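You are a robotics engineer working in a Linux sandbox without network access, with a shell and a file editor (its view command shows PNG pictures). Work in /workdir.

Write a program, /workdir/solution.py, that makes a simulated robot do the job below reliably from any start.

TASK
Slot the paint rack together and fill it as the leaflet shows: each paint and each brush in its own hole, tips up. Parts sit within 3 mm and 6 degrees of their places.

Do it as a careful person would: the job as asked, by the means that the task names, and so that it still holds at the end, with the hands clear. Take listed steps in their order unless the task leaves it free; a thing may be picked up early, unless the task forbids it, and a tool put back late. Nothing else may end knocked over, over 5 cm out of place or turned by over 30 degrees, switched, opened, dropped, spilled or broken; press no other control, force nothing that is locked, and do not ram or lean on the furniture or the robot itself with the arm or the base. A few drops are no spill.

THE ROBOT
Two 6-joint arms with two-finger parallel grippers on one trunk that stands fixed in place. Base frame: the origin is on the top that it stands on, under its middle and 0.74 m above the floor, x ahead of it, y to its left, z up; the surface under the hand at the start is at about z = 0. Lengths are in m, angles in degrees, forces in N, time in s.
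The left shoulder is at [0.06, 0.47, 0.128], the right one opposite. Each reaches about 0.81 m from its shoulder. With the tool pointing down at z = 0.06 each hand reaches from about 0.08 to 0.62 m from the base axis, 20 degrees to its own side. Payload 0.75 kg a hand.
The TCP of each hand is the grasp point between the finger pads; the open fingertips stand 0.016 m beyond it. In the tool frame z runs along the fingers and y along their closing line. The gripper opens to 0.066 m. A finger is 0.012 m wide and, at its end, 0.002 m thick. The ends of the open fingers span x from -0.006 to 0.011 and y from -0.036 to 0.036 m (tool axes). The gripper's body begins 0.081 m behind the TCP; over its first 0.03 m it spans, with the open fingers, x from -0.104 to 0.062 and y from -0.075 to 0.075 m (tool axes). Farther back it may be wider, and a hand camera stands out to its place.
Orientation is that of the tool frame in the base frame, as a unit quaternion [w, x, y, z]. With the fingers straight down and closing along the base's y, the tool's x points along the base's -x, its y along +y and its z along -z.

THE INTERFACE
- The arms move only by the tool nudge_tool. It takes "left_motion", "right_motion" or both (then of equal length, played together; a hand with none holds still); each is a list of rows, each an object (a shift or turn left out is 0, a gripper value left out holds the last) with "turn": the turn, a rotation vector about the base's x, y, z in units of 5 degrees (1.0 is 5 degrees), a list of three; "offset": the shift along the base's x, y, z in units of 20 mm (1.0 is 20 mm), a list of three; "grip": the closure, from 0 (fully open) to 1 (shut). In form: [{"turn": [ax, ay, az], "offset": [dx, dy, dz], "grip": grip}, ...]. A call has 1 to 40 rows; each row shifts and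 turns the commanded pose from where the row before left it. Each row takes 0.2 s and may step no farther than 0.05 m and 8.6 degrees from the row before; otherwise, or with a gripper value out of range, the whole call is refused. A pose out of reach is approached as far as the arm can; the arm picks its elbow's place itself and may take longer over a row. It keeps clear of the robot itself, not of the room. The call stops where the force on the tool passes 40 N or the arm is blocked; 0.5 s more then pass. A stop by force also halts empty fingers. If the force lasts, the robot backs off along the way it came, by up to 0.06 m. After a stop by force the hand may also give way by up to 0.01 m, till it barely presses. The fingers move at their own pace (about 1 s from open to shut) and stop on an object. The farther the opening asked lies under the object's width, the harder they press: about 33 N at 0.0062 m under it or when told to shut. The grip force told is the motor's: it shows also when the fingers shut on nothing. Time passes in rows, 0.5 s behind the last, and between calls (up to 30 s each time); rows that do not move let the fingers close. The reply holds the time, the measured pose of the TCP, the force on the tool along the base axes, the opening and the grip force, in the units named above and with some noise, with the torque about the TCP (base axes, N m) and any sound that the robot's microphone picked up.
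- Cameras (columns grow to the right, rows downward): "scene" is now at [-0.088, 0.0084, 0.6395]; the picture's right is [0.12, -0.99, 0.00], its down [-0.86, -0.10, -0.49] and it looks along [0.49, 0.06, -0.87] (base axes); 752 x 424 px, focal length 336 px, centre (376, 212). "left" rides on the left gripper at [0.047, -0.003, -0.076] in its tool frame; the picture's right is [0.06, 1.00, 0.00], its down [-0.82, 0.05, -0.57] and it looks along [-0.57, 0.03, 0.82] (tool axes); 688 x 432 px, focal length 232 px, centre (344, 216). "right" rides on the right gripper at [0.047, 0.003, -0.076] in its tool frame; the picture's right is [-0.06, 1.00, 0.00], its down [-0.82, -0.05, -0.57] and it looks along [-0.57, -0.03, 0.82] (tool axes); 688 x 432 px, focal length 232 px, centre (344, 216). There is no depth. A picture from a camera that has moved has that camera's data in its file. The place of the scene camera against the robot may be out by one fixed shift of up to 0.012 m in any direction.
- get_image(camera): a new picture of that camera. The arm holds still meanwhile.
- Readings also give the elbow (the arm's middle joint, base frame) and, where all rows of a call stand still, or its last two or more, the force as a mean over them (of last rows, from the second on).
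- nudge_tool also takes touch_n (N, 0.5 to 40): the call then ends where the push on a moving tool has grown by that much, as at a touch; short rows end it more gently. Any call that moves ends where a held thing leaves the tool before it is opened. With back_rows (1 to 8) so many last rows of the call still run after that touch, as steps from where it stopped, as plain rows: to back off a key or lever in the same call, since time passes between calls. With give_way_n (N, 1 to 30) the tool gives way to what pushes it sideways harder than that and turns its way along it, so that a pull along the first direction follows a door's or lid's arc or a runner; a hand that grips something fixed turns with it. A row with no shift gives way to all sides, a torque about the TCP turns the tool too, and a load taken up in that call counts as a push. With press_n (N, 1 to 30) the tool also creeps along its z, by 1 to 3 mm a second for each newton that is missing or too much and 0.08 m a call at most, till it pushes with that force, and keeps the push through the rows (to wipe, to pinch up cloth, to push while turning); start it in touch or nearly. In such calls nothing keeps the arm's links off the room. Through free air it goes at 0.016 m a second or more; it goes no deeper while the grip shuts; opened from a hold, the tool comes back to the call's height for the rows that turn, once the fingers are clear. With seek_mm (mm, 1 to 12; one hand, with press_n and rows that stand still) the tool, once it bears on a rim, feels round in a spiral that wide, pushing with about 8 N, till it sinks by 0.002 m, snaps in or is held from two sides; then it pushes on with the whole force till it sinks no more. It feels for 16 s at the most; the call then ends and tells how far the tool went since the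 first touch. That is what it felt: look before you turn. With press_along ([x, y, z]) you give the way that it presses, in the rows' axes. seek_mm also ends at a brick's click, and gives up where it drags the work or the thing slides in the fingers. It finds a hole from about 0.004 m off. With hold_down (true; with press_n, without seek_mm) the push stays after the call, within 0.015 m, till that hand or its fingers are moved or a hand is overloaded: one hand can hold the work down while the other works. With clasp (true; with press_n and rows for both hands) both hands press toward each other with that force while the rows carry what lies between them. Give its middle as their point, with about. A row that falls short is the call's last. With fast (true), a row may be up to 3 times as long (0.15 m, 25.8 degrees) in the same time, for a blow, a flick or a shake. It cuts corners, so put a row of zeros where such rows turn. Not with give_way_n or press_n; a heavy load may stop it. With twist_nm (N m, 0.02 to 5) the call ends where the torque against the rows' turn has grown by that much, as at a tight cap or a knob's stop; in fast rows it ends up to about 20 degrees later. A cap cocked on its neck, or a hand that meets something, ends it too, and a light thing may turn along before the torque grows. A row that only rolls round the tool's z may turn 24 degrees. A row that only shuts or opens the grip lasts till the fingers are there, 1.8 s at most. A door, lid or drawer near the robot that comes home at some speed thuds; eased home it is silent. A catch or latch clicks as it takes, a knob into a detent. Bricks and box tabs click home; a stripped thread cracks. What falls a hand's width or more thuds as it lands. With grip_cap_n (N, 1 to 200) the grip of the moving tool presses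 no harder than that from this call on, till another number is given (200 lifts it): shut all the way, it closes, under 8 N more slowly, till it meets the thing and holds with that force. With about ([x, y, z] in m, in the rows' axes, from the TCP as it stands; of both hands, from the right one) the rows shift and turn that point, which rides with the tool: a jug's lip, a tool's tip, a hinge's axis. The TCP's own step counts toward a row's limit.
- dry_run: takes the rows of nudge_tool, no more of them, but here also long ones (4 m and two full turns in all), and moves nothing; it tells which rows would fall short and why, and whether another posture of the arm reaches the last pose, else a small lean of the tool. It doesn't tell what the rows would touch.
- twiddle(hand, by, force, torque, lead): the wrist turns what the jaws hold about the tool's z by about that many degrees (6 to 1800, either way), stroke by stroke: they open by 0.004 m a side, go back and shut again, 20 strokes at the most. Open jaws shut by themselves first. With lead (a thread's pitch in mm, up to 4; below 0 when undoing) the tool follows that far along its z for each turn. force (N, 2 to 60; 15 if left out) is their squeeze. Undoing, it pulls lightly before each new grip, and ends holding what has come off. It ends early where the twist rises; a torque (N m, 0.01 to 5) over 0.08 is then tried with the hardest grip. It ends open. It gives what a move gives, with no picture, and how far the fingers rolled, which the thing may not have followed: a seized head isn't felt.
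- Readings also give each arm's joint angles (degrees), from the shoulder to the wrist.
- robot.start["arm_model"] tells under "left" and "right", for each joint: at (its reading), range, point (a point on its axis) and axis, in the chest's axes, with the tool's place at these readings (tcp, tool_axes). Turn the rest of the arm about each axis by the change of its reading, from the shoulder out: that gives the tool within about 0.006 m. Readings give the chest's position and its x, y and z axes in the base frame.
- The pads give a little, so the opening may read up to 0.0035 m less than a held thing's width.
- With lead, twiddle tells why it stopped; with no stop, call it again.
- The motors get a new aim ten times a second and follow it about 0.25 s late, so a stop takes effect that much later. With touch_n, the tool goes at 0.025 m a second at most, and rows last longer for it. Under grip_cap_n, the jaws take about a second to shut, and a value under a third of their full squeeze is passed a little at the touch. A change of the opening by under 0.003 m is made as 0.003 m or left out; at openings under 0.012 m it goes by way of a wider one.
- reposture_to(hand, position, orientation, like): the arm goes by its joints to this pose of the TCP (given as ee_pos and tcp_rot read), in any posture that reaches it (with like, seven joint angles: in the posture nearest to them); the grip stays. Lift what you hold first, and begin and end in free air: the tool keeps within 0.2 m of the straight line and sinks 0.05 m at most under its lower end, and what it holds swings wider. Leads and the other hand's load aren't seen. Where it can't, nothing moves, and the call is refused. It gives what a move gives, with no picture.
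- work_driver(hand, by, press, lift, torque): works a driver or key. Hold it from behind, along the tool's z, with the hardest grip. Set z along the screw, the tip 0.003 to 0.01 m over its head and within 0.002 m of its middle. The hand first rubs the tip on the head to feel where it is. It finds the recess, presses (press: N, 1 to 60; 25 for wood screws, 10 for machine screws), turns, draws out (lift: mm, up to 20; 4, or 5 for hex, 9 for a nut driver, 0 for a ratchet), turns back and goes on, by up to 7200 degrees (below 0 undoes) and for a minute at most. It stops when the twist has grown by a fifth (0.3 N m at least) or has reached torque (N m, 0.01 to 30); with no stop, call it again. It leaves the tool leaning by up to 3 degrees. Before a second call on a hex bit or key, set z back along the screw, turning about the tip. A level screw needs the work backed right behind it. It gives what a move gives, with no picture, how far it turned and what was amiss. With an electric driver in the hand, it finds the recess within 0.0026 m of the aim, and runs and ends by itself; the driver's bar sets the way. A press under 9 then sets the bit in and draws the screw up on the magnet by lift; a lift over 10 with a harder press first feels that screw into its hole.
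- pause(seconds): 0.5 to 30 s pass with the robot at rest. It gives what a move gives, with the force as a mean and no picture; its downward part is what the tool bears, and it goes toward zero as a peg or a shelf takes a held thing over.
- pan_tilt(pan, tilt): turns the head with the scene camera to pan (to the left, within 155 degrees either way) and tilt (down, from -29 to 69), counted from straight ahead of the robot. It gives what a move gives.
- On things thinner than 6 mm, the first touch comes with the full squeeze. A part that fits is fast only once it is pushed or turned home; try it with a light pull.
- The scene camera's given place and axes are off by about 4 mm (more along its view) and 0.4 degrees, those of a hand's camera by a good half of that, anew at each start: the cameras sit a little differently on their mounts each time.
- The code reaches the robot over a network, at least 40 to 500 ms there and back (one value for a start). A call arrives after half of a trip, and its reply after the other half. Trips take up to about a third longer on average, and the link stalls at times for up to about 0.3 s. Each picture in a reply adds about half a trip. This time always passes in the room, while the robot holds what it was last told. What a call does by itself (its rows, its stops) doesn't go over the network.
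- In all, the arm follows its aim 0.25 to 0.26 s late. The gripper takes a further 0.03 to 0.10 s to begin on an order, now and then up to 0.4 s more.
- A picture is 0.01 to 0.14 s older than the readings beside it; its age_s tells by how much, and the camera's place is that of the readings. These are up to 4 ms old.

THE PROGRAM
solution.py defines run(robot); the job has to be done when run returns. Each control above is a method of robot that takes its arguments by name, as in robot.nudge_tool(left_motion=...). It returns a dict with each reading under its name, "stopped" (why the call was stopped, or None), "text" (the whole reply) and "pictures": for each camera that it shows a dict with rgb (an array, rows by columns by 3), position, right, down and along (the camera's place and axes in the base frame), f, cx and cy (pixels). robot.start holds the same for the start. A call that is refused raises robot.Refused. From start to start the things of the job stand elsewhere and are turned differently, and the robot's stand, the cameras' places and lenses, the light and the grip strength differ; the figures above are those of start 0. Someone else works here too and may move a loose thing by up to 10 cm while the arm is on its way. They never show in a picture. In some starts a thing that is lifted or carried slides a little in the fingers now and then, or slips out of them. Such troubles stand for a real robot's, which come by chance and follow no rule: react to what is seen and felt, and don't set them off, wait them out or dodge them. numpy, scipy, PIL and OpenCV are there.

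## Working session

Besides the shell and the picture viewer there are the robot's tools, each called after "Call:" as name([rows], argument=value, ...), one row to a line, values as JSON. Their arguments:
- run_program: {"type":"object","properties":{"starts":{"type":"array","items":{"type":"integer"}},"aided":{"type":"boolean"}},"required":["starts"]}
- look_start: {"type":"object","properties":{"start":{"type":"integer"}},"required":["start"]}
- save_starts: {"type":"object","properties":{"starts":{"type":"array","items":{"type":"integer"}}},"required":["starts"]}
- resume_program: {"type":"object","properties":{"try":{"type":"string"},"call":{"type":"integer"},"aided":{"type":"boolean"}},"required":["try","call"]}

Start 0 reads:
time: 0.0
left_ee_pos: [0.3357, 0.1067, 0.2466]
left_tcp_rot: [-0.004, 0.003, 1.0, 0.007]
left_wrist_force: [0.9, 0.0, 0.4]
left_ft_torque: [0.01, -0.01, -0.03]
left_width: 0.066
left_gripper_force: 0.0
left_joint angles: [52.8, 21.6, 0.0, 56.6, 0.0, 102.8, 52.5]
left_elbow: [0.16, 0.338, 0.385]
right_ee_pos: [0.3217, -0.1448, 0.2379]
right_tcp_rot: [-0.004, -0.002, 1.0, -0.005]
right_wrist_force: [-0.3, -0.7, -0.2]
right_ft_torque: [0.04, -0.06, 0.01]
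right_width: 0.066
right_gripper_force: 0.2
right_joint angles: [51.1, 12.2, 0.0, 72.2, 0.1, 96.4, 50.9]
right_elbow: [0.137, -0.3748, 0.4089]
chest position: [-0.0001, -0.0, 0.128]
chest axes: [[1.0, 0.0004, 0.0], [-0.0004, 1.0, 0.0], [0.0, 0.0, 1.0]]
head pan, tilt: [6.7, 60.5]
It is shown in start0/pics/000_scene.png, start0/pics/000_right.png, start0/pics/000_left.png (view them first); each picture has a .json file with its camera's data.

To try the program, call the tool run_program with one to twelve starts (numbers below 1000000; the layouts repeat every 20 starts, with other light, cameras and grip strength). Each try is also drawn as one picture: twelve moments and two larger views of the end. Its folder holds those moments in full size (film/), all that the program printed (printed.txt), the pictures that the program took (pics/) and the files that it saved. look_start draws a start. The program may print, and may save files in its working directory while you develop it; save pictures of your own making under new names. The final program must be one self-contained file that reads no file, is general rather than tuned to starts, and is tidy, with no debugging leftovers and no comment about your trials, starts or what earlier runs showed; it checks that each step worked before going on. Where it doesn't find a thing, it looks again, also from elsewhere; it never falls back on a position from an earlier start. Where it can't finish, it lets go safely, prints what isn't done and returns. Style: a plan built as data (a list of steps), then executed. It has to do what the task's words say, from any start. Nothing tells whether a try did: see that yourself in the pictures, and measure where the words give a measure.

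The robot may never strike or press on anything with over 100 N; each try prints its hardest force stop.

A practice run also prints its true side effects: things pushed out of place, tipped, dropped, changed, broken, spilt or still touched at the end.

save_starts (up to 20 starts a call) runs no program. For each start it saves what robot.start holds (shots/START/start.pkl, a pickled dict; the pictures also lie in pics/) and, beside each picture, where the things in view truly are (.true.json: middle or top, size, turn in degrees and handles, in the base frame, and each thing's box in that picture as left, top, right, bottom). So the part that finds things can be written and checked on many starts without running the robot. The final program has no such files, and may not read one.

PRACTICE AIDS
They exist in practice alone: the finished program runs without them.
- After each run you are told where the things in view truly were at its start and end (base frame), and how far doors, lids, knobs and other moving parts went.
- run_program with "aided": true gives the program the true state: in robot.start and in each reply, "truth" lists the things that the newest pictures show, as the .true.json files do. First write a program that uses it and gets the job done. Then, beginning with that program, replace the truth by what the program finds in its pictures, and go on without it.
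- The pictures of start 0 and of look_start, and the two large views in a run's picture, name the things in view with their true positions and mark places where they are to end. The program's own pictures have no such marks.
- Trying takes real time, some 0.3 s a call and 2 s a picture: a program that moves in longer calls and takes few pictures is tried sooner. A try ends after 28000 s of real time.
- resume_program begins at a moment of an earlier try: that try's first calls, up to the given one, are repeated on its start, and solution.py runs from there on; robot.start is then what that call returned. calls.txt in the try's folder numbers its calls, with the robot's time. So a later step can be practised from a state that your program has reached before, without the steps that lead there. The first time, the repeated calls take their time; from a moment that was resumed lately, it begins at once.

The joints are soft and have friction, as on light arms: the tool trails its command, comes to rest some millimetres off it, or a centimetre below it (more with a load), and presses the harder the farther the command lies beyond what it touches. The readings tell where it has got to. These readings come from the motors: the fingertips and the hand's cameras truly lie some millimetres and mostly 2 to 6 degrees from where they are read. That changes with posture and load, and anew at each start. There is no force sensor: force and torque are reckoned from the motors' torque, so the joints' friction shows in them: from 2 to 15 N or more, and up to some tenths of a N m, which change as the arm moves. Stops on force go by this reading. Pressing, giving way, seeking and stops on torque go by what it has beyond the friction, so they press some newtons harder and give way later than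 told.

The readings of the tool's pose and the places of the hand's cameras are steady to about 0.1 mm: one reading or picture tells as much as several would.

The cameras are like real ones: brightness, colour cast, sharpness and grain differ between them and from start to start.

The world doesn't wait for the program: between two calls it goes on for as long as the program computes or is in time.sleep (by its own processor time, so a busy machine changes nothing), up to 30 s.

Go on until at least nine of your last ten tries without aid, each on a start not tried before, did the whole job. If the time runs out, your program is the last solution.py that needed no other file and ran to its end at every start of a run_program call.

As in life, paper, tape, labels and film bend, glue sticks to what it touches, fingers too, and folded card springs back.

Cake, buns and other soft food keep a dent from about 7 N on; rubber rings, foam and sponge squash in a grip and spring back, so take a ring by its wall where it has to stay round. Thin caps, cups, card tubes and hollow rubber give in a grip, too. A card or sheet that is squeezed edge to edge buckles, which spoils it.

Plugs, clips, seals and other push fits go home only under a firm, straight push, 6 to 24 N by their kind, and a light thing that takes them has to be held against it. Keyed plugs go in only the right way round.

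```bash
cd /workdir; ls -laR . | head -50; cat start0/pics/*.json; nproc; free -g; python3 -c "import cv2, scipy, numpy; print(cv2.__version__, scipy.__version__, numpy.__version__)"
```

```text
.:
total 16
drwxr-xr-x  4 agent agent 4096 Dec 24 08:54 .
drwxr-xr-x 22 root  root  4096 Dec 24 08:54 ..
drwxr-xr-x  2 agent agent 4096 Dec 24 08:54 pics
drwxr-xr-x  3 agent agent 4096 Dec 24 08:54 start0

./pics:
total 8
drwxr-xr-x 2 agent agent 4096 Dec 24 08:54 .
drwxr-xr-x 4 agent agent 4096 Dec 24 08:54 ..

./start0:
total 12
drwxr-xr-x 3 agent agent 4096 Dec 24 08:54 .
drwxr-xr-x 4 agent agent 4096 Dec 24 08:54 ..
drwxr-xr-x 2 agent agent 4096 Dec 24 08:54 pics

./start0/pics:
total 1464
drwxr-xr-x 2 agent agent   4096 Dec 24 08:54 .
drwxr-xr-x 3 agent agent   4096 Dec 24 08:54 ..
-rw-r--r-- 1 agent agent    198 Jan  1  1970 000_left.json
-rw-r--r-- 1 agent agent 460199 Jan  1  1970 000_left.png
-rw-r--r-- 1 agent agent    200 Jan  1  1970 000_right.json
-rw-r--r-- 1 agent agent 458009 Jan  1  1970 000_right.png
-rw-r--r-- 1 agent agent    197 Jan  1  1970 000_scene.json
-rw-r--r-- 1 agent agent 556944 Jan  1  1970 000_scene.png
{"position": [0.2887, 0.1029, 0.3227], "right": [-0.0563, 0.9983, 0.0138], "down": [0.8217, 0.0385, 0.5686], "along": [0.5671, 0.0434, -0.8225], "f": 232.1, "cx": 344.0, "cy": 216.0, "age_s": 0.046}{"position": [0.2758, -0.1411, 0.3144], "right": [0.0544, 0.9985, -0.012], "down": [0.8219, -0.0379, 0.5684], "along": [0.5671, -0.0408, -0.8227], "f": 232.1, "cx": 344.0, "cy": 216.0, "age_s": 0.045}{"position": [-0.088, 0.0084, 0.6395], "right": [0.1172, -0.9931, 0.0], "down": [-0.8647, -0.102, -0.4918], "along": [0.4884, 0.0576, -0.8707], "f": 335.8, "cx": 376.0, "cy": 212.0, "age_s": 0.025}2
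               total        used        free      shared  buff/cache   available
Mem:               3           0           3           0           0           3
Swap:              0           0           0
4.12.0 1.16.1 2.3.5
```

View /workdir/start0/pics/000_scene.png

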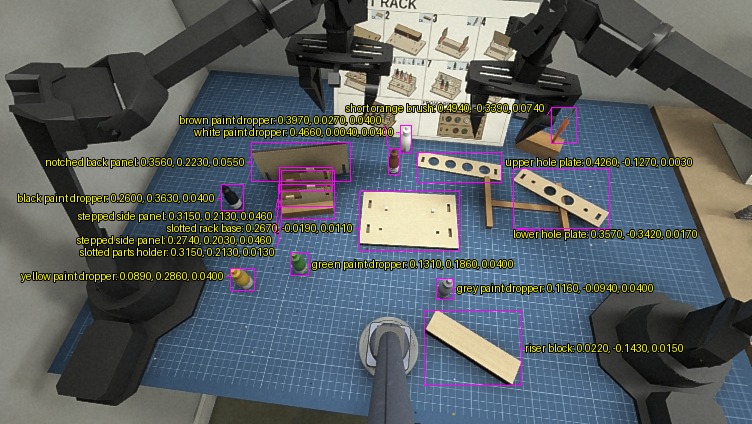

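View /workdir/start0/pics/000_right.png

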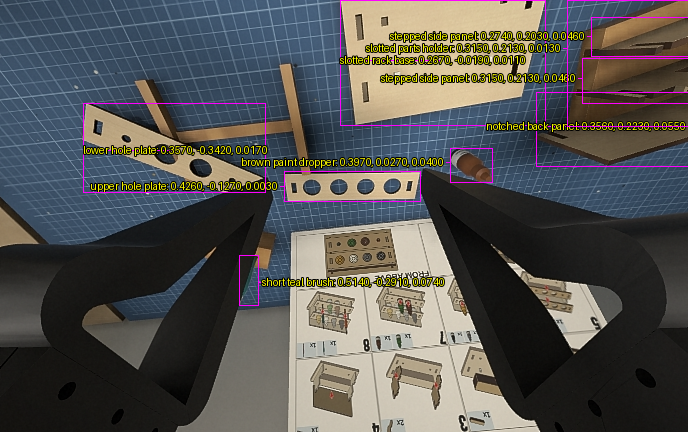

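View /workdir/start0/pics/000_left.png

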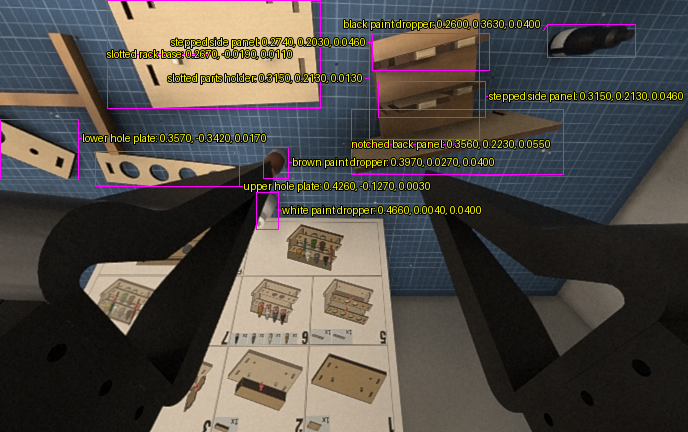

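Call:
save_starts(starts=[0,1,2,3,4,5,6,7,8,9,10,11,12,13,14,15,16,17,18,19])

```text
shots/0: start.pkl, pics/000_scene.true.json, pics/000_right.true.json, pics/000_left.true.json
shots/1: start.pkl, pics/000_scene.true.json, pics/000_right.true.json, pics/000_left.true.json
shots/2: start.pkl, pics/000_scene.true.json, pics/000_right.true.json, pics/000_left.true.json
shots/3: start.pkl, pics/000_scene.true.json, pics/000_right.true.json, pics/000_left.true.json
shots/4: start.pkl, pics/000_scene.true.json, pics/000_right.true.json, pics/000_left.true.json
shots/5: start.pkl, pics/000_scene.true.json, pics/000_right.true.json, pics/000_left.true.json
shots/6: start.pkl, pics/000_scene.true.json, pics/000_right.true.json, pics/000_left.true.json
shots/7: start.pkl, pics/000_scene.true.json, pics/000_right.true.json, pics/000_left.true.json
shots/8: start.pkl, pics/000_scene.true.json, pics/000_right.true.json, pics/000_left.true.json
shots/9: start.pkl, pics/000_scene.true.json, pics/000_right.true.json, pics/000_left.true.json
shots/10: start.pkl, pics/000_scene.true.json, pics/000_right.true.json, pics/000_left.true.json
shots/11: start.pkl, pics/000_scene.true.json, pics/000_right.true.json, pics/000_left.true.json
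shots/12: start.pkl, pics/000_scene.true.json, pics/000_right.true.json, pics/000_left.true.json
shots/13: start.pkl, pics/000_scene.true.json, pics/000_right.true.json, pics/000_left.true.json
shots/14: start.pkl, pics/000_scene.true.json, pics/000_right.true.json, pics/000_left.true.json
shots/15: start.pkl, pics/000_scene.true.json, pics/000_right.true.json, pics/000_left.true.json
shots/16: start.pkl, pics/000_scene.true.json, pics/000_right.true.json, pics/000_left.true.json
shots/17: start.pkl, pics/000_scene.true.json, pics/000_right.true.json, pics/000_left.true.json
shots/18: start.pkl, pics/000_scene.true.json, pics/000_right.true.json, pics/000_left.true.json
shots/19: start.pkl, pics/000_scene.true.json, pics/000_right.true.json, pics/000_left.true.json
```

Call:
look_start(start=1)

```text
time: 0.0
left_ee_pos: [0.3596, 0.2114, 0.2105]
left_tcp_rot: [-0.006, 0.001, 1.0, 0.004]
left_wrist_force: [0.3, 0.1, -0.1]
left_ft_torque: [0.02, 0.07, 0.0]
left_width: 0.0661
left_gripper_force: 0.1
left_joint angles: [40.8, 7.7, 0.0, 83.7, 0.1, 89.5, 40.6]
left_elbow: [0.135, 0.4051, 0.4168]
right_ee_pos: [0.3415, -0.0877, 0.2096]
right_tcp_rot: [-0.004, 0.0, 1.0, -0.005]
right_wrist_force: [-0.4, 0.1, 0.3]
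right_ft_torque: [-0.03, 0.02, -0.01]
right_width: 0.0661
right_gripper_force: 0.0
right_joint angles: [53.7, 24.6, 0.0, 59.0, 0.0, 97.1, 53.6]
right_elbow: [0.1658, -0.3261, 0.3759]
chest position: [0.0, 0.0001, 0.1281]
chest axes: [[1.0, 0.0004, 0.0], [-0.0004, 1.0, 0.0], [0.0, 0.0, 1.0]]
head pan, tilt: [0.3, 55.8]
pictures: runs/002_start1/pics/000_scene.png, runs/002_start1/pics/000_right.png, runs/002_start1/pics/000_left.png
```

```bash
cd /workdir; ls -R shots/0 runs; cat shots/0/pics/000_scene.true.json; echo; python3 -c "
import pickle
d=pickle.load(open('shots/0/start.pkl','rb'))
for k,v in d.items():
    if k=='pictures':
        for c,p in v.items(): print(c,{a:(b if a!='rgb' else b.shape) for a,b in p.items()})
    else: print(repr(k),v)
"
```

```text
runs:
002_start1

runs/002_start1:
pics

runs/002_start1/pics:
000_left.json
000_left.png
000_right.json
000_right.png
000_scene.json
000_scene.png

shots/0:
pics
start.pkl

shots/0/pics:
000_left.json
000_left.png
000_left.true.json
000_right.json
000_right.png
000_right.true.json
000_scene.json
000_scene.png
000_scene.true.json
{"time_s": 0.0, "things": [{"name": "slotted rack base", "centre": [0.267, -0.019, 0.011], "size": [0.204, 0.128, 0.022], "yaw": -87.0, "tilt": 0, "foot_top_z": [0.0, 0.022], "box": [359, 191, 459, 250]}, {"name": "riser block", "centre": [0.022, -0.143, 0.015], "size": [0.16, 0.04, 0.03], "yaw": 64.0, "tilt": 0, "foot_top_z": [0.0, 0.03], "box": [424, 310, 521, 385]}, {"name": "stepped side panel", "centre": [0.315, 0.213, 0.046], "size": [0.006, 0.112, 0.081], "yaw": -166.0, "tilt": 0, "foot_top_z": [0.005, 0.086], "box": [279, 167, 332, 191]}, {"name": "stepped side panel", "centre": [0.274, 0.203, 0.046], "size": [0.006, 0.112, 0.081], "yaw": -166.0, "tilt": 0, "foot_top_z": [0.005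, 0.086], "box": [278, 184, 334, 206]}, {"name": "notched back panel", "centre": [0.356, 0.223, 0.055], "size": [0.196, 0.006, 0.1], "yaw": -76.0, "tilt": 0, "foot_top_z": [0.005, 0.105], "box": [251, 142, 350, 181]}, {"name": "upper hole plate", "centre": [0.426, -0.127, 0.003], "size": [0.196, 0.044, 0.006], "yaw": 84.0, "tilt": 0, "foot_top_z": [0.0, 0.006], "box": [417, 152, 501, 182]}, {"name": "lower hole plate", "centre": [0.357, -0.342, 0.017], "size": [0.196, 0.044, 0.006], "yaw": 53.0, "tilt": 9, "foot_top_z": [0.0, 0.034], "box": [513, 168, 609, 228]}, {"name": "black paint dropper", "centre": [0.26, 0.363, 0.04], "size": [0.024, 0.024, 0.079], "yaw": -143.0, "tilt": 0, "foot_top_z": [0.0, 0.079], "box": [221, 184, 243, 210]}, {"name": "grey paint dropper", "centre": [0.116, -0.094, 0.04], "size": [0.024, 0.024, 0.079], "yaw": -83.0, "tilt": 0, "foot_top_z": [0.0, 0.079], "box": [436, 278, 453, 299]}, {"name": "white paint dropper", "centre": [0.466, 0.004, 0.04], "size": [0.024, 0.024, 0.079], "yaw": 92.0, "tilt": 0, "foot_top_z": [0.0, 0.079], "box": [400, 125, 411, 153]}, {"name": "yellow paint dropper", "centre": [0.089, 0.286, 0.04], "size": [0.024, 0.024, 0.079], "yaw": 84.0, "tilt": 0, "foot_top_z": [0.0, 0.079], "box": [230, 268, 254, 290]}, {"name": "brown paint dropper", "centre": [0.397, 0.027, 0.04], "size": [0.024, 0.024, 0.079], "yaw": -99.0, "tilt": 0, "foot_top_z": [0.0, 0.079], "box": [388, 148, 399, 174]}, {"name": "green paint dropper", "centre": [0.131, 0.186, 0.04], "size": [0.024, 0.024, 0.079], "yaw": 13.0, "tilt": 0, "foot_top_z": [0.0, 0.079], "box": [290, 252, 308, 275]}, {"name": "short orange brush", "centre": [0.494, -0.339, 0.074], "size": [0.011, 0.011, 0.148], "yaw": -113.0, "tilt": 0, "foot_top_z": [0.0, 0.148], "box": [551, 107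, 576, 143]}, {"name": "short teal brush", "centre": [0.514, -0.291, 0.074], "size": [0.011, 0.011, 0.148], "yaw": -113.0, "tilt": 0, "foot_top_z": [0.0, 0.148]}, {"name": "slotted parts holder", "centre": [0.315, 0.213, 0.013], "size": [0.11, 0.128, 0.025], "yaw": -76.0, "tilt": 0, "foot_top_z": [0.0, 0.025], "box": [281, 170, 334, 219]}]}
'stopped' None
'text' time: 0.0
left_ee_pos: [0.3357, 0.1067, 0.2466]
left_tcp_rot: [-0.004, 0.003, 1.0, 0.007]
left_wrist_force: [0.9, 0.0, 0.4]
left_ft_torque: [0.01, -0.01, -0.03]
left_width: 0.066
left_gripper_force: 0.0
left_joint angles: [52.8, 21.6, 0.0, 56.6, 0.0, 102.8, 52.5]
left_elbow: [0.16, 0.338, 0.385]
right_ee_pos: [0.3217, -0.1448, 0.2379]
right_tcp_rot: [-0.004, -0.002, 1.0, -0.005]
right_wrist_force: [-0.3, -0.7, -0.2]
right_ft_torque: [0.04, -0.06, 0.01]
right_width: 0.066
right_gripper_force: 0.2
right_joint angles: [51.1, 12.2, 0.0, 72.2, 0.1, 96.4, 50.9]
right_elbow: [0.137, -0.3748, 0.4089]
chest position: [-0.0001, -0.0, 0.128]
chest axes: [[1.0, 0.0004, 0.0], [-0.0004, 1.0, 0.0], [0.0, 0.0, 1.0]]
head pan, tilt: [6.7, 60.5]
'time' 0.0
'left_ee_pos' [0.3357, 0.1067, 0.2466]
'left_tcp_rot' [-0.004, 0.003, 1.0, 0.007]
'left_wrist_force' [0.9, 0.0, 0.4]
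'left_ft_torque' [0.01, -0.01, -0.03]
'left_width' 0.066
'left_gripper_force' 0.0
'left_joint angles' [52.8, 21.6, 0.0, 56.6, 0.0, 102.8, 52.5]
'left_elbow' [0.16, 0.338, 0.385]
'right_ee_pos' [0.3217, -0.1448, 0.2379]
'right_tcp_rot' [-0.004, -0.002, 1.0, -0.005]
'right_wrist_force' [-0.3, -0.7, -0.2]
'right_ft_torque' [0.04, -0.06, 0.01]
'right_width' 0.066
'right_gripper_force' 0.2
'right_joint angles' [51.1, 12.2, 0.0, 72.2, 0.1, 96.4, 50.9]
'right_elbow' [0.137, -0.3748, 0.4089]
'chest position' [-0.0001, -0.0, 0.128]
'chest axes' [[1.0, 0.0004, 0.0], [-0.0004, 1.0, 0.0], [0.0, 0.0, 1.0]]
'head pan, tilt' [6.7, 60.5]
scene {'position': array([-0.088 ,  0.0084,  0.6395]), 'right': array([ 0.1172, -0.9931,  0.    ]), 'down': array([-0.8647, -0.102 , -0.4918]), 'along': array([ 0.4884,  0.0576, -0.8707]), 'f': 335.8, 'cx': 376.0, 'cy': 212.0, 'age_s': 0.025, 'rgb': (424, 752, 3)}
right {'position': array([ 0.2758, -0.1411,  0.3144]), 'right': array([ 0.0544,  0.9985, -0.012 ]), 'down': array([ 0.8219, -0.0379,  0.5684]), 'along': array([ 0.5671, -0.0408, -0.8227]), 'f': 232.1, 'cx': 344.0, 'cy': 216.0, 'age_s': 0.045, 'rgb': (432, 688, 3)}
left {'position': array([0.2887, 0.1029, 0.3227]), 'right': array([-0.0563,  0.9983,  0.0138]), 'down': array([0.8217, 0.0385, 0.5686]), 'along': array([ 0.5671,  0.0434, -0.8225]), 'f': 232.1, 'cx': 344.0, 'cy': 216.0, 'age_s': 0.046, 'rgb': (432, 688, 3)}
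'arm_model' {'left': {'at': [52.82, 21.62, 0.0, 56.57, 0.0, 102.77, 52.5], 'range': [[-175.0, 175.0], [-104.0, 70.0], [0.0, 0.0], [2.0, 178.0], [-175.0, 175.0], [-105.0, 126.0], [-175.0, 175.0]], 'point': [[0.06, 0.47, -0.048], [0.06, 0.47, 0.0], [0.06, 0.47, 0.0], [0.1603, 0.3378, 0.257], [0.2786, 0.1818, 0.2979], [0.3377, 0.1038, 0.3184], [0.3366, 0.1053, 0.2136]], 'axis': [[0.0, 0.0, -1.0], [0.7968, 0.6043, 0.0], [0.0, 0.0, 0.0], [0.7968, 0.6043, 0.0], [-0.5915, 0.7799, -0.2046], [0.7968, 0.6043, 0.0], [0.0102, -0.0134, 0.9999]], 'slides': [False, False, False, False, False, False, False], 'tcp': [0.3358, 0.1065, 0.1186], 'tool_axes': [[-0.9999, 0.0048, 0.0094], [0.0049, 0.9999, 0.0134], [-0.0094, 0.0134, -0.9999]]}, 'right': {'at': [51.14, 12.23, 0.0, 72.21, 0.05, 96.42, 50.88], 'range': [[-175.0, 175.0], [-104.0, 70.0], [0.0, 0.0], [2.0, 178.0], [-175.0, 175.0], [-105.0, 126.0], [-175.0, 175.0]], 'point': [[0.06, -0.47, -0.048], [0.06, -0.47, 0.0], [0.06, -0.47, 0.0], [0.1364, -0.3752, 0.2806], [0.2613, -0.2202, 0.3], [0.3237, -0.1427, 0.3096], [0.3227, -0.1439, 0.2049]], 'axis': [[0.0, 0.0, 1.0], [-0.7787, 0.6274, 0.0], [0.0, 0.0, 0.0], [-0.7787, 0.6274, 0.0], [0.6245, 0.775, 0.0968], [-0.7787, 0.6274, 0.0009], [-0.0102, -0.0112, -0.9999]], 'slides': [False, False, False, False, False, False, False], 'tcp': [0.3218, -0.1449, 0.1099], 'tool_axes': [[-0.9999, -0.0037, 0.0095], [-0.0038, 0.9999, -0.0112], [-0.0094, -0.0112, -0.9999]]}}
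```

View /workdir/runs/002_start1/pics/000_scene.png

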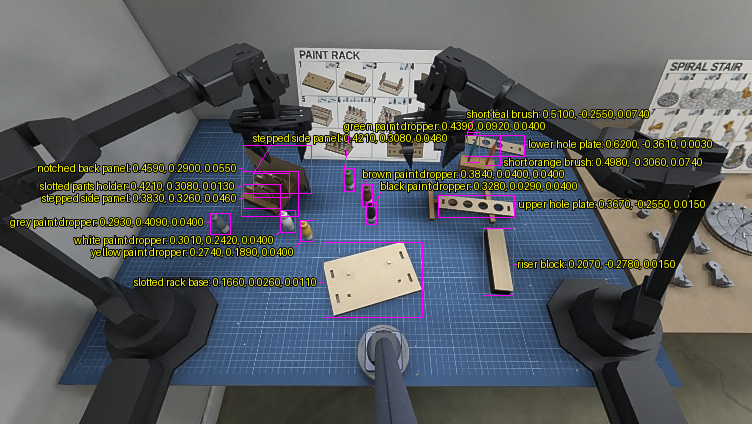

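```bash
cd /workdir; cat > survey.py <<'E'
import json,pickle,numpy as np,cv2
for s in range(20):
    T={}
    for c in ['scene','left','right']:
        for t in json.load(open(f'shots/{s}/pics/000_{c}.true.json'))['things']:
            T[(t['name'],tuple(t['centre']))]=t
    print('---',s)
    print('; '.join(f"{t['name'].replace(' paint dropper','').replace('slotted ','').replace('stepped ','').replace('notched ','').replace(' hole plate','').replace(' panel','')} {t['centre'][0]*1000:.0f},{t['centre'][1]*1000:.0f}"+(f",{t['centre'][2]*1000:.0f} y{t['yaw']:.0f}"+(f" t{t['tilt']}" if t['tilt'] else '') if 'dropper' not in t['name'] else (f" t{t['tilt']}" if t['tilt'] else '')) for t in T.values()))
E
python3 survey.py
```

```text
--- 0
rack base 267,-19,11 y-87; riser block 22,-143,15 y64; side 315,213,46 y-166; side 274,203,46 y-166; back 356,223,55 y-76; upper 426,-127,3 y84; lower 357,-342,17 y53 t9; black 260,363; grey 116,-94; white 466,4; yellow 89,286; brown 397,27; green 131,186; short orange brush 494,-339,74 y-113; short teal brush 514,-291,74 y-113; parts holder 315,213,13 y-76
--- 1
rack base 166,26,11 y-73; riser block 207,-278,15 y174; side 421,308,46 y155; side 383,326,46 y155; back 459,290,55 y-115; upper 367,-255,15 y80 t4; lower 620,-361,3 y-108; black 328,29; grey 293,409; white 301,242; yellow 274,189; brown 384,40; green 439,92; short orange brush 498,-306,74 y-103; short teal brush 510,-255,74 y-103; parts holder 421,308,13 y-115
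--- 2
rack base 207,18,11 y-64; riser block 41,-182,15 y19; side 340,275,46 y-178; side 298,274,46 y-178; back 382,277,55 y-88; upper 368,-227,10 y89 t19; lower 210,-286,12 y-69 t25; black 339,136; grey -1,185; white 349,31; yellow 226,411; brown 174,270; green 382,-40; short orange brush 437,-296,74 y-109; short teal brush 454,-247,74 y-109; brush stand block 445,-272,20 y-19
--- 3
rack base 264,-24,11 y-93; riser block 142,-259,15 y22; side 388,265,46 y165; side 348,276,46 y165; back 429,255,55 y-105; upper 388,-276,17 y-102; lower 284,-317,12 y79 t24; black 378,13; grey 431,29; white 97,350; yellow 353,123; brown 20,77; green 434,-125; short orange brush 499,-339,74 y-98; short teal brush 506,-287,74 y-98; parts holder 388,265,13 y-105
--- 4
rack base 296,-25,11 y-90; riser block 165,-223,15 y21; side 382,216,46 y169; side 340,224,46 y169; back 423,208,55 y-101; upper 405,-89,3 y-93; lower 282,-387,14 y-15 t6; black 448,40; grey 263,361; white 398,55; yellow 64,327; brown 202,132; green 232,283; short orange brush 498,-318,74 y-93; short teal brush 500,-266,74 y-93; parts holder 382,216,13 y-101
--- 5
rack base 379,49,11 y87; riser block 230,-311,15 y107; side 448,270,46 y-179; side 406,269,46 y-179; back 490,270,55 y-89; upper 388,-273,15 y93 t4; lower 312,-269,14 y-91 t7; black 217,401; grey 250,-112; white 184,248; yellow 323,332; brown 399,374; green 294,199; short orange brush 515,-276,74 y-83; short teal brush 509,-224,74 y-83; ribbed parts rest 381,-220,7 y-90
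--- 6
rack base 377,30,11 y-87; riser block 129,-106,15 y-109; side 433,237,46 y-176; side 391,234,46 y-176; back 475,240,55 y-86; upper 429,-212,17 y-58; lower 327,-247,12 y122 t5; black 317,197; grey 412,385; white 175,210; yellow 241,197; brown 159,289; green 192,59; short orange brush 615,-269,74 y-64; short teal brush 593,-222,74 y-64; parts holder 433,237,13 y-86
--- 7
rack base 354,-9,11 y-86; riser block 210,-264,15 y-94; side 350,212,46 y-180; side 308,212,46 y-180; back 392,212,55 y-90; upper 385,-259,17 y-94; lower 58,-208,3 y76; black 238,122; grey 289,319; white 223,-52; yellow 235,354; brown 225,-124; green 230,183; short orange brush 516,-354,74 y-99; short teal brush 524,-303,74 y-99; parts holder 350,212,13 y-90
--- 8
rack base 276,-22,11 y-11; riser block 73,-304,15 y40; side 321,270,46 y-180; side 279,270,46 y-180; back 363,270,55 y-90; upper 303,-249,17 y-101; lower 207,-226,17 y81; black 84,218; grey 101,141; white 452,275; yellow 155,303; brown 190,379 t90; green 156,230; short orange brush 424,-287,74 y-72; short teal brush 408,-238,74 y-72; brush stand block 416,-263,20 y18
--- 9
rack base 331,26,11 y105; riser block -14,-120,15 y-33; side 329,267,46 y-179; side 287,266,46 y-179; back 371,268,55 y-89; upper 208,-251,17 y-93; lower 130,-247,17 y-93; black 79,179; grey 146,215; white 240,367; yellow 201,72; brown 18,237; green 432,329; short orange brush 389,-331,74 y-104; short teal brush 401,-280,74 y-104; leaflet 543,26,133 y-91
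--- 10
rack base 295,-23,11 y-86; riser block 36,-196,15 y54; side 385,229,46 y173; side 343,234,46 y173; back 426,225,55 y-97; upper 433,-127,3 y-74; lower 272,-280,17 y-116; black 119,102; grey 161,-155; white 355,135; yellow 240,190; brown 56,324; green 93,153; short orange brush 448,-387,74 y-100; short teal brush 457,-336,74 y-100; parts holder 385,229,13 y-97
--- 11
rack base 259,54,11 y83; riser block 218,-293,15 y93; side 347,268,46 y-175; side 305,264,46 y-175; back 389,272,55 y-85; upper 370,-249,17 y-87; lower 292,-253,17 y-87; black 448,84; grey 542,315; white 388,118; yellow 188,217; brown 210,409; green 373,-34; short orange brush 509,-259,74 y-102; short teal brush 520,-209,74 y-102; parts holder 347,268,13 y-85
--- 12
rack base 296,-25,11 y-90; riser block 201,-250,15 y-88; side 404,225,46 y170; side 362,232,46 y170; back 445,218,55 y-100; upper 312,-322,17 y-74; lower 87,-257,3 y-80; black 385,124; grey 233,131; white 414,-32; yellow 244,275; brown 118,278; green 319,369; short orange brush 480,-384,74 y-79; short teal brush 470,-333,74 y-79; parts holder 404,225,13 y-100
--- 13
rack base 313,27,11 y-86; riser block 143,-148,15 y-66; side 416,268,46 y-173; side 374,263,46 y-173; back 458,273,55 y-83; upper 457,42,3 y109; lower 316,-266,11 y45 t18; black 314,224; grey 549,299; white 46,165; yellow 284,392; brown 295,173; green 423,415; short orange brush 538,-261,74 y-104; short teal brush 551,-210,74 y-104; ribbed parts rest 381,-220,7 y-90
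--- 14
rack base 325,-5,11 y-88; riser block 144,-110,15 y-37; side 386,307,46 y154; side 348,325,46 y154; back 424,288,55 y-116; upper 363,-295,16 y-94 t8; lower 281,-236,17 y95; black 229,221; grey 57,335; white 200,144; yellow 161,51; brown 169,242; green 462,-82; short orange brush 454,-330,74 y-101; short teal brush 464,-279,74 y-101; parts holder 386,307,13 y-116
--- 15
rack base 227,-10,11 y136; riser block 211,-342,15 y85; side 397,221,46 y-166; side 356,211,46 y-166; back 438,231,55 y-76; upper 356,-471,3 y-11; lower 309,-242,17 y-97; black 79,207; grey 454,-8; white 385,18; yellow 225,162; brown 330,328; green 196,275; short orange brush 472,-341,74 y-87; short teal brush 469,-290,74 y-87; ribbed parts rest 348,-247,7 y-97
--- 16
rack base 347,-39,11 y31; riser block 215,-273,15 y-82; side 395,199,46 y-174; side 354,195,46 y-174; back 437,203,55 y-84; upper 359,-332,13 y82 t6; lower 65,-179,3 y-91; black 67,137; grey 163,50; white 252,339; yellow 212,187; brown 92,40; green 131,267; short orange brush 447,-395,74 y-86; short teal brush 443,-343,74 y-86; leaflet 587,-13,133 y-91
--- 17
rack base 346,25,11 y-90; riser block 169,-240,15 y-125; side 361,263,46 y-179; side 319,262,46 y-179; back 403,264,55 y-89; upper 487,-32,3 y-92; lower 361,-262,17 y-87; black 175,222; grey 73,247; white 184,69; yellow 264,400; brown 232,73; green 486,357; short orange brush 573,-301,74 y-59; short teal brush 546,-255,74 y-59; parts holder 361,263,13 y-89
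--- 18
rack base 363,-4,11 y-94; riser block 53,-209,15 y69; side 389,256,46 y-155; side 351,239,46 y-155; back 427,274,55 y-65; upper 265,-342,17 y-108; lower 232,-243,17 y-113; black 266,209; grey 200,242; white 190,-2; yellow 45,134; brown 237,32; green 163,336; short orange brush 442,-369,74 y-90; short teal brush 442,-317,74 y-90; parts holder 389,256,13 y-65
--- 19
rack base 327,-25,11 y-67; riser block 55,-183,15 y-34; side 371,220,46 y-180; side 329,220,46 y-180; back 413,220,55 y-90; upper 309,-287,17 y-75; lower 233,-307,17 y-75; black 160,340; grey 182,64; white 341,322; yellow 213,146; brown 143,267; green 360,377; short orange brush 521,-350,74 y-84; short teal brush 515,-298,74 y-84; leaflet 577,-16,133 y-95
```

```bash
cd /workdir; mkdir -p v; python3 -c "
import pickle,numpy as np,cv2
ims=[pickle.load(open(f'shots/{s}/start.pkl','rb'))['pictures']['scene']['rgb'] for s in range(20)]
for k in range(0,20,6):
    a=(ims[k:k+6]+ims)[:6]
    m=np.vstack([np.hstack(a[i:i+2]) for i in (0,2,4)])
    cv2.imwrite(f'v/m{k}.jpg',m[:,:,::-1],[1,92])
"
```

```text
(no output)
```

View /workdir/v/m0.jpg

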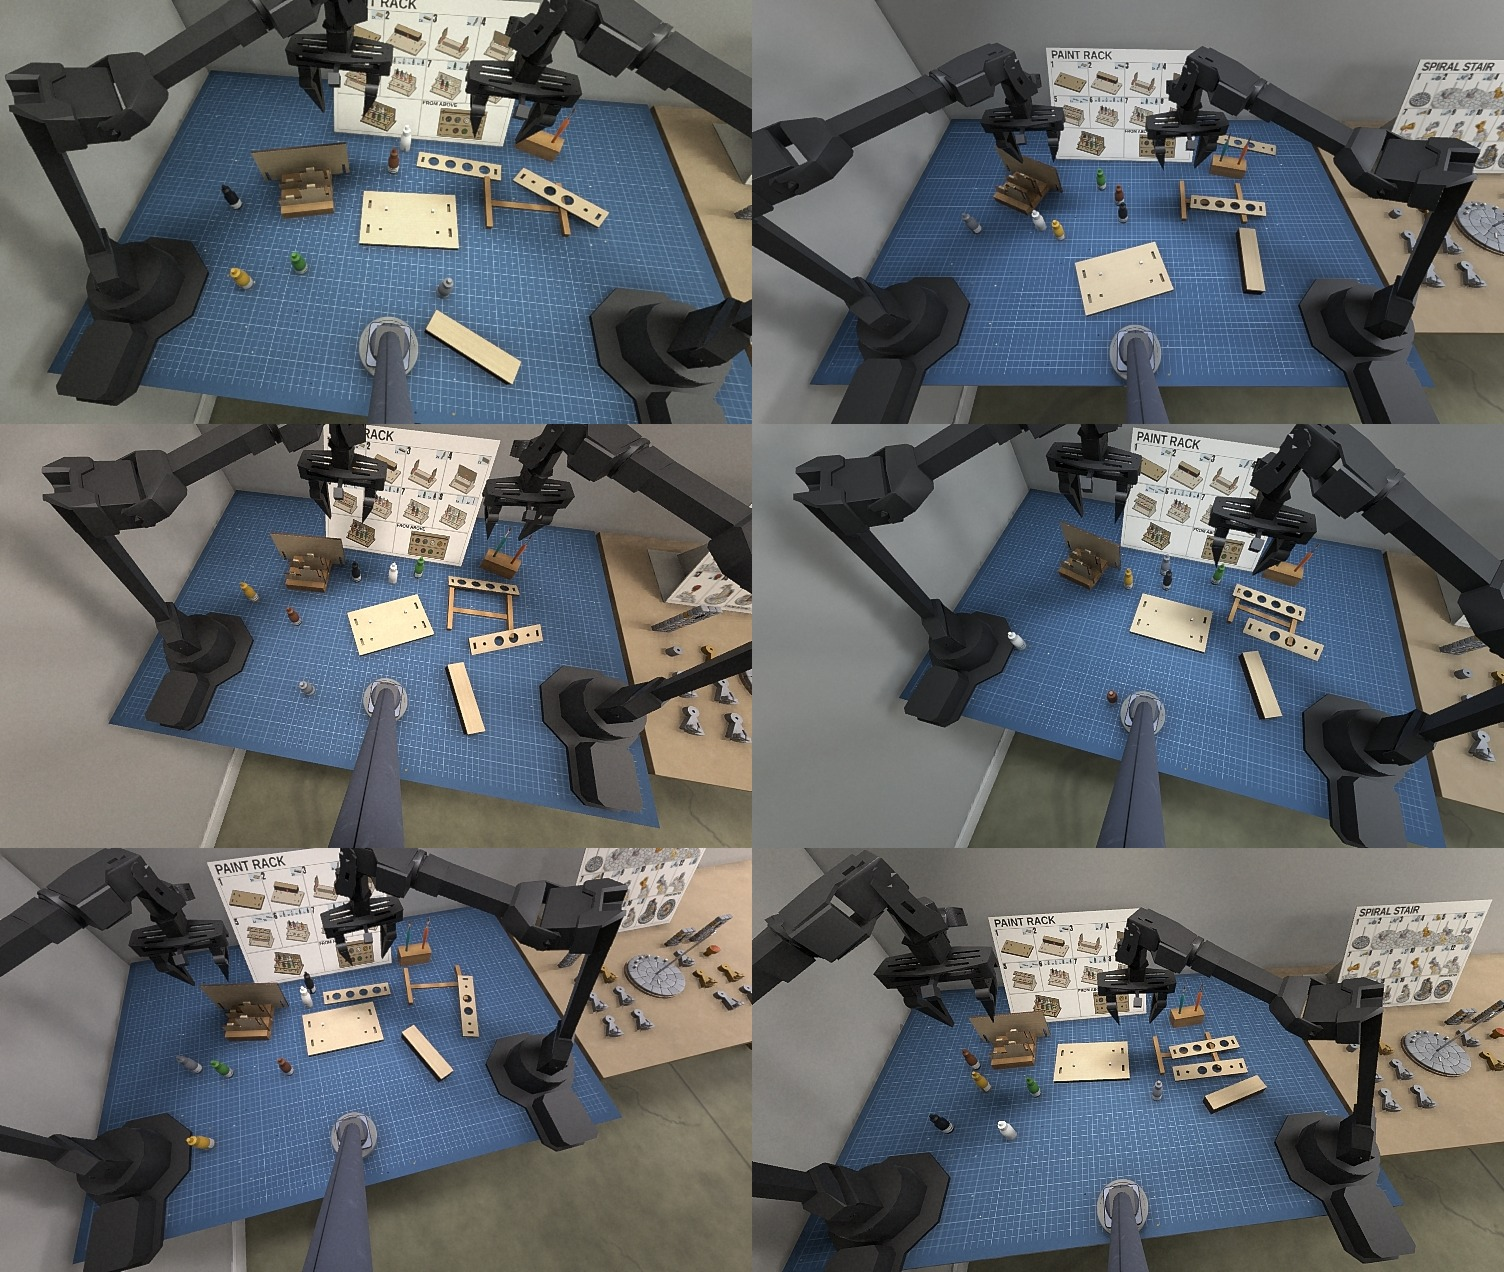

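View /workdir/v/m6.jpg

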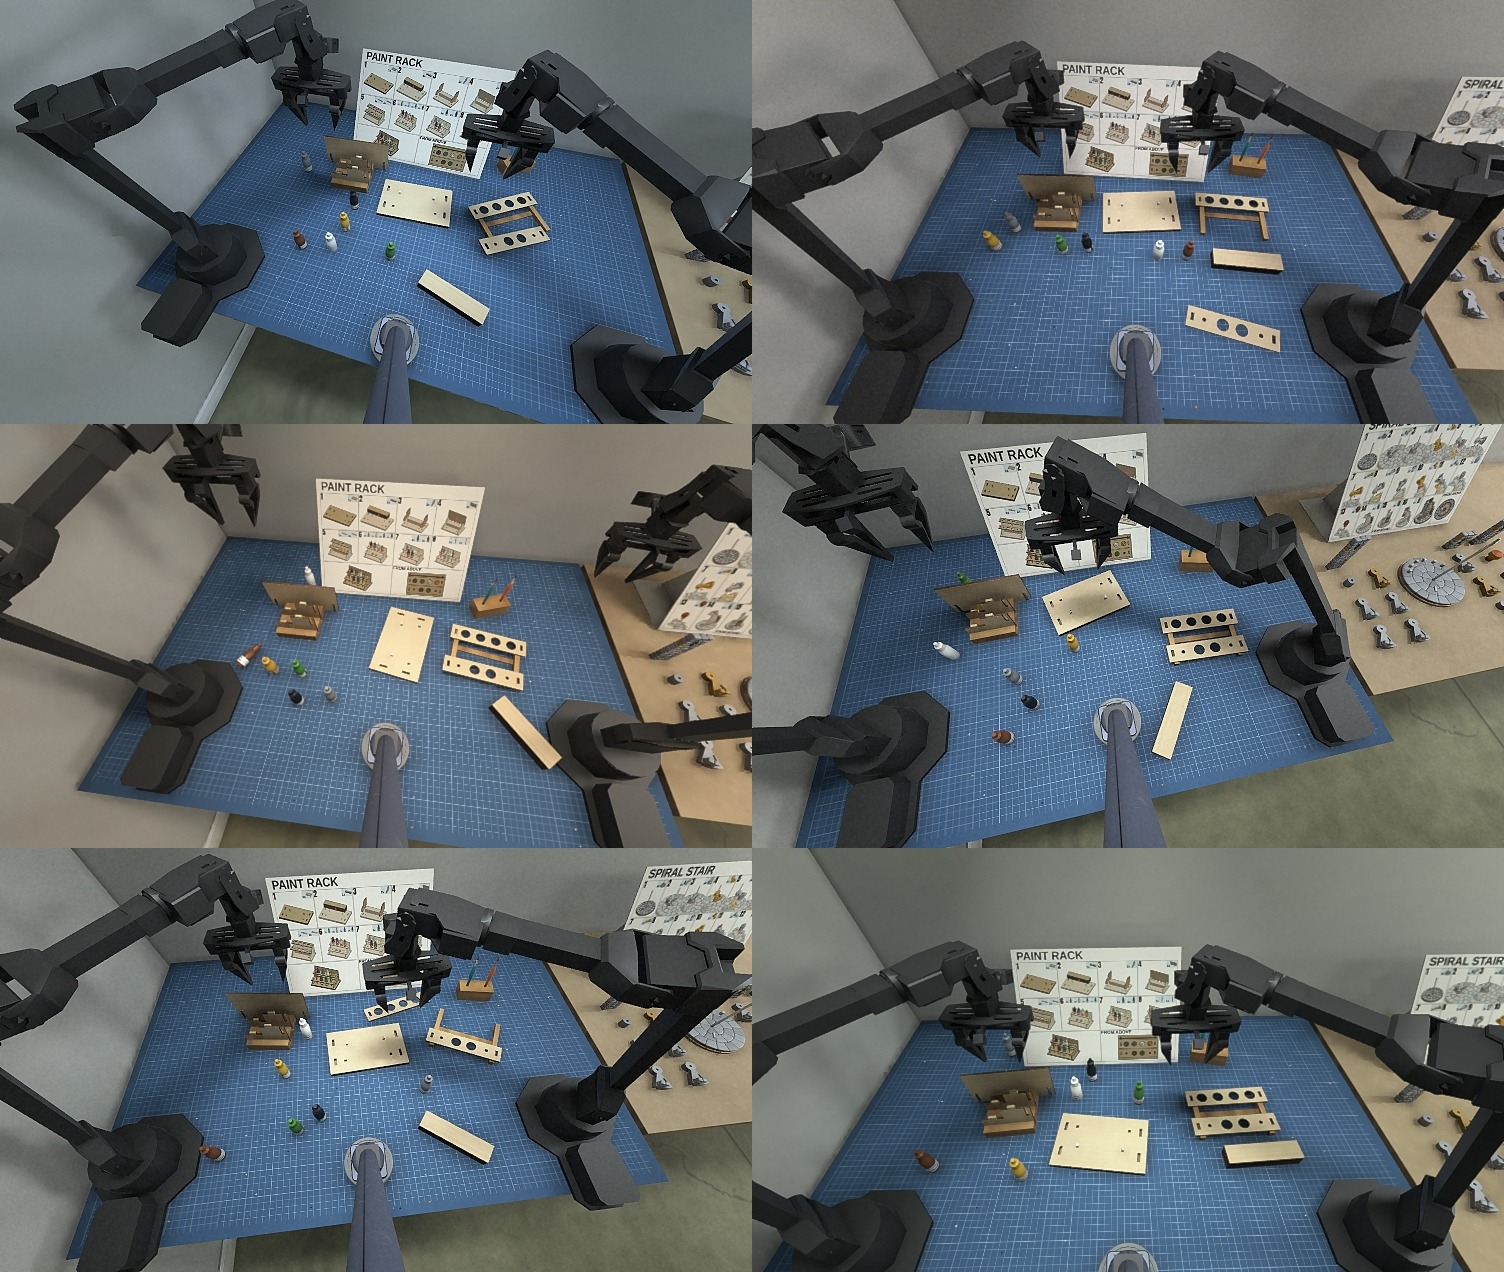

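View /workdir/v/m12.jpg

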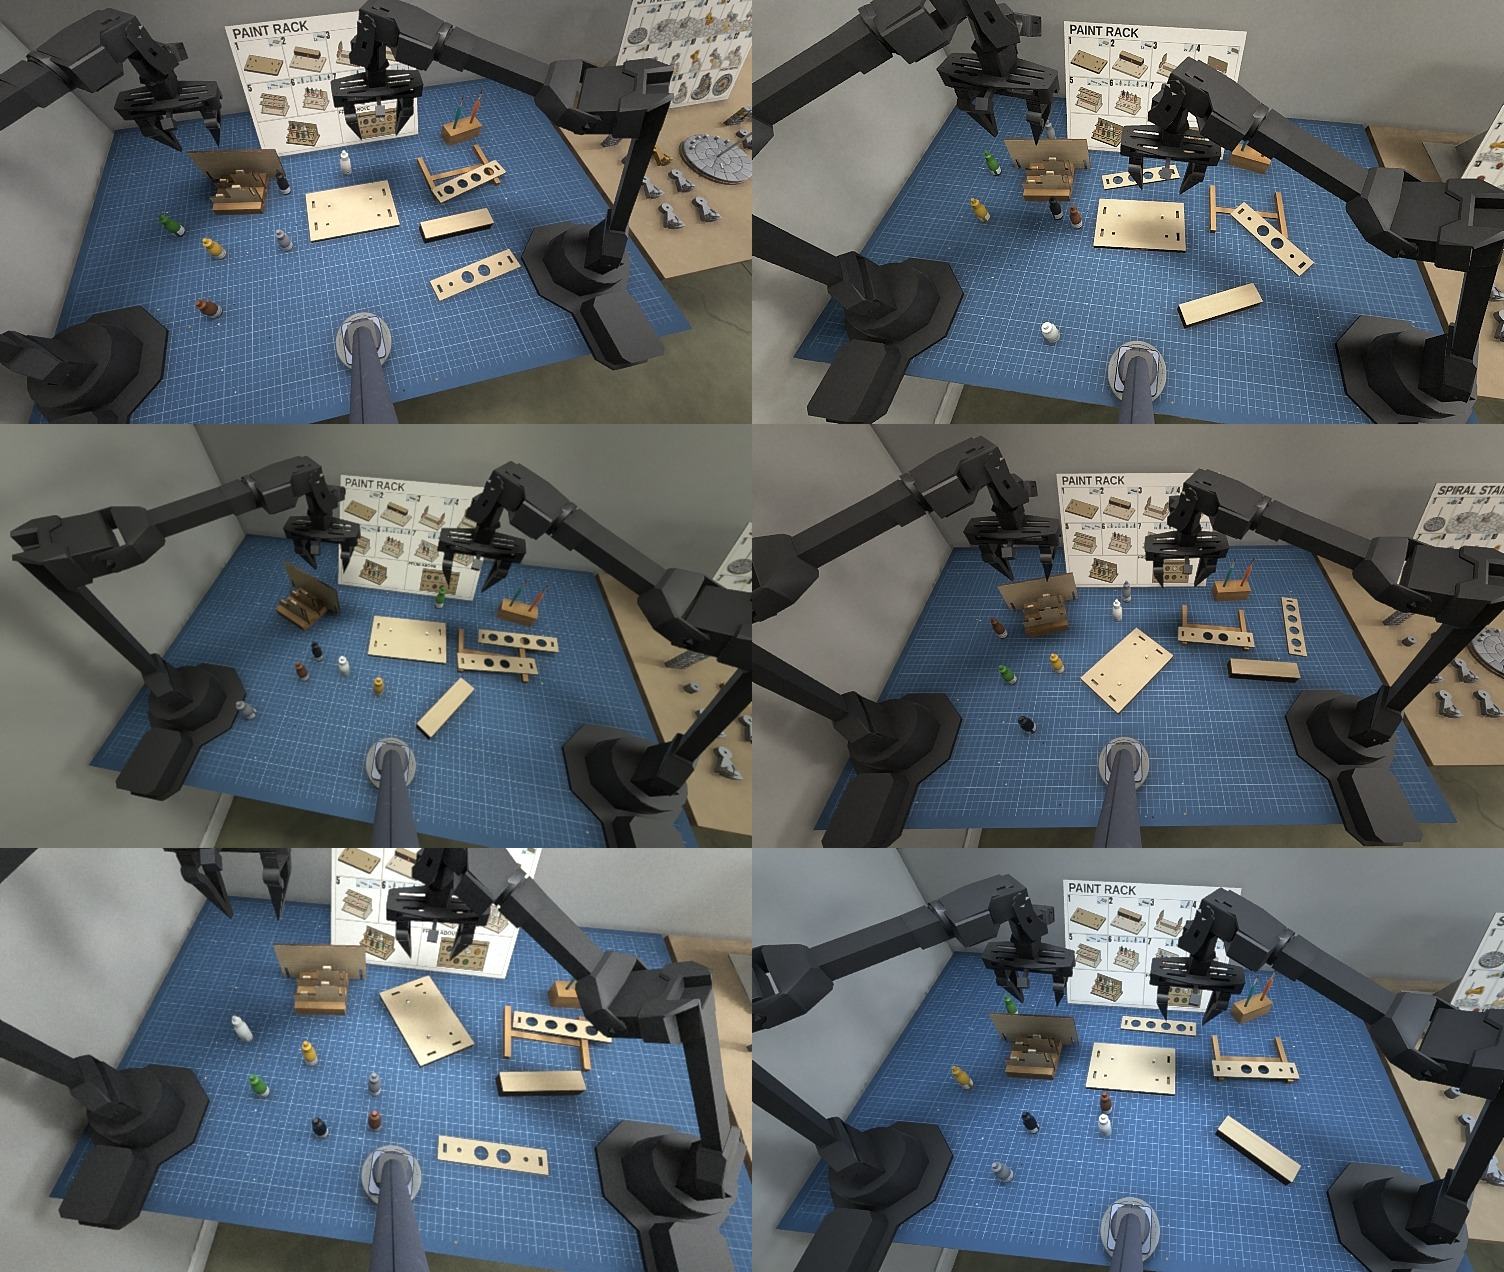

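```bash
cd /workdir; cat > solution.py <<'E'
import numpy as np, pickle, os, sys, time
from scipy.spatial.transform import Rotation as Rot
def Rq(q): return Rot.from_quat([q[1],q[2],q[3],q[0]])
DOWN=Rot.from_matrix(np.diag([-1.,1,-1]))
def ori(yaw=0,pitch=0): return Rot.from_euler('z',yaw,degrees=True)*Rot.from_euler('y',-pitch,degrees=True)*DOWN
def run(robot):
    last=[robot.start]
    cmd={h:(np.array(robot.start[h+'_ee_pos']),Rq(robot.start[h+'_tcp_rot'])) for h in('left','right')}
    log=[]
    def go(h,p,R):
        p0,R0=cmd[h]; d=np.array(p)-p0; w=(R*R0.inv()).as_rotvec(degrees=True)
        n=int(max(np.linalg.norm(d)/0.03,np.linalg.norm(w)/7))+1
        rows=[{'offset':list(d/n/0.02),'turn':list(w/n/5)}]*n
        t=time.time()
        r=robot.nudge_tool(**{h+'_motion':rows}); cmd[h]=(np.array(p),R); last[0]=r
        print(h,'cmd',np.round(p,4),'err',np.round((np.array(r[h+'_ee_pos'])-p)*1000,1),np.round((Rq(r[h+'_tcp_rot'])*R.inv()).as_rotvec(degrees=True),2),r['stopped'],list(r['pictures']),r['time'],round(time.time()-t,2))
        return r
    def pic(c):
        t=time.time()
        r=robot.get_image(camera=c); log.append(r); print('pic',c,round(time.time()-t,2)); return r
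    print(os.getcwd(), sys.version, os.cpu_count())
    print(robot.start['truth'])
    r=go('left',[0.25,0.3,0.27],ori())
    print(r['text']); print([k for k in r])
    go('right',[0.35,-0.05,0.25],ori(0,35))
    r=pic('right'); print(r['text'],[k for k in r])
    go('right',[0.46,0.07,0.25],ori(0,55)); pic('right')
    go('right',[0.46,-0.1,0.25],ori(0,55)); pic('right')
    go('right',[0.5,-0.1,0.16],ori(0,40)); pic('right')
    go('right',[0.5,0.07,0.17],ori(0,40)); pic('right')
    go('right',[0.4,-0.1,0.25],ori(0,20))
    go('right',[0.25,-0.4,0.27],ori())
    pic('scene')
    pickle.dump(log,open('log.pkl','wb'))
E
```

```text
(no output)
```

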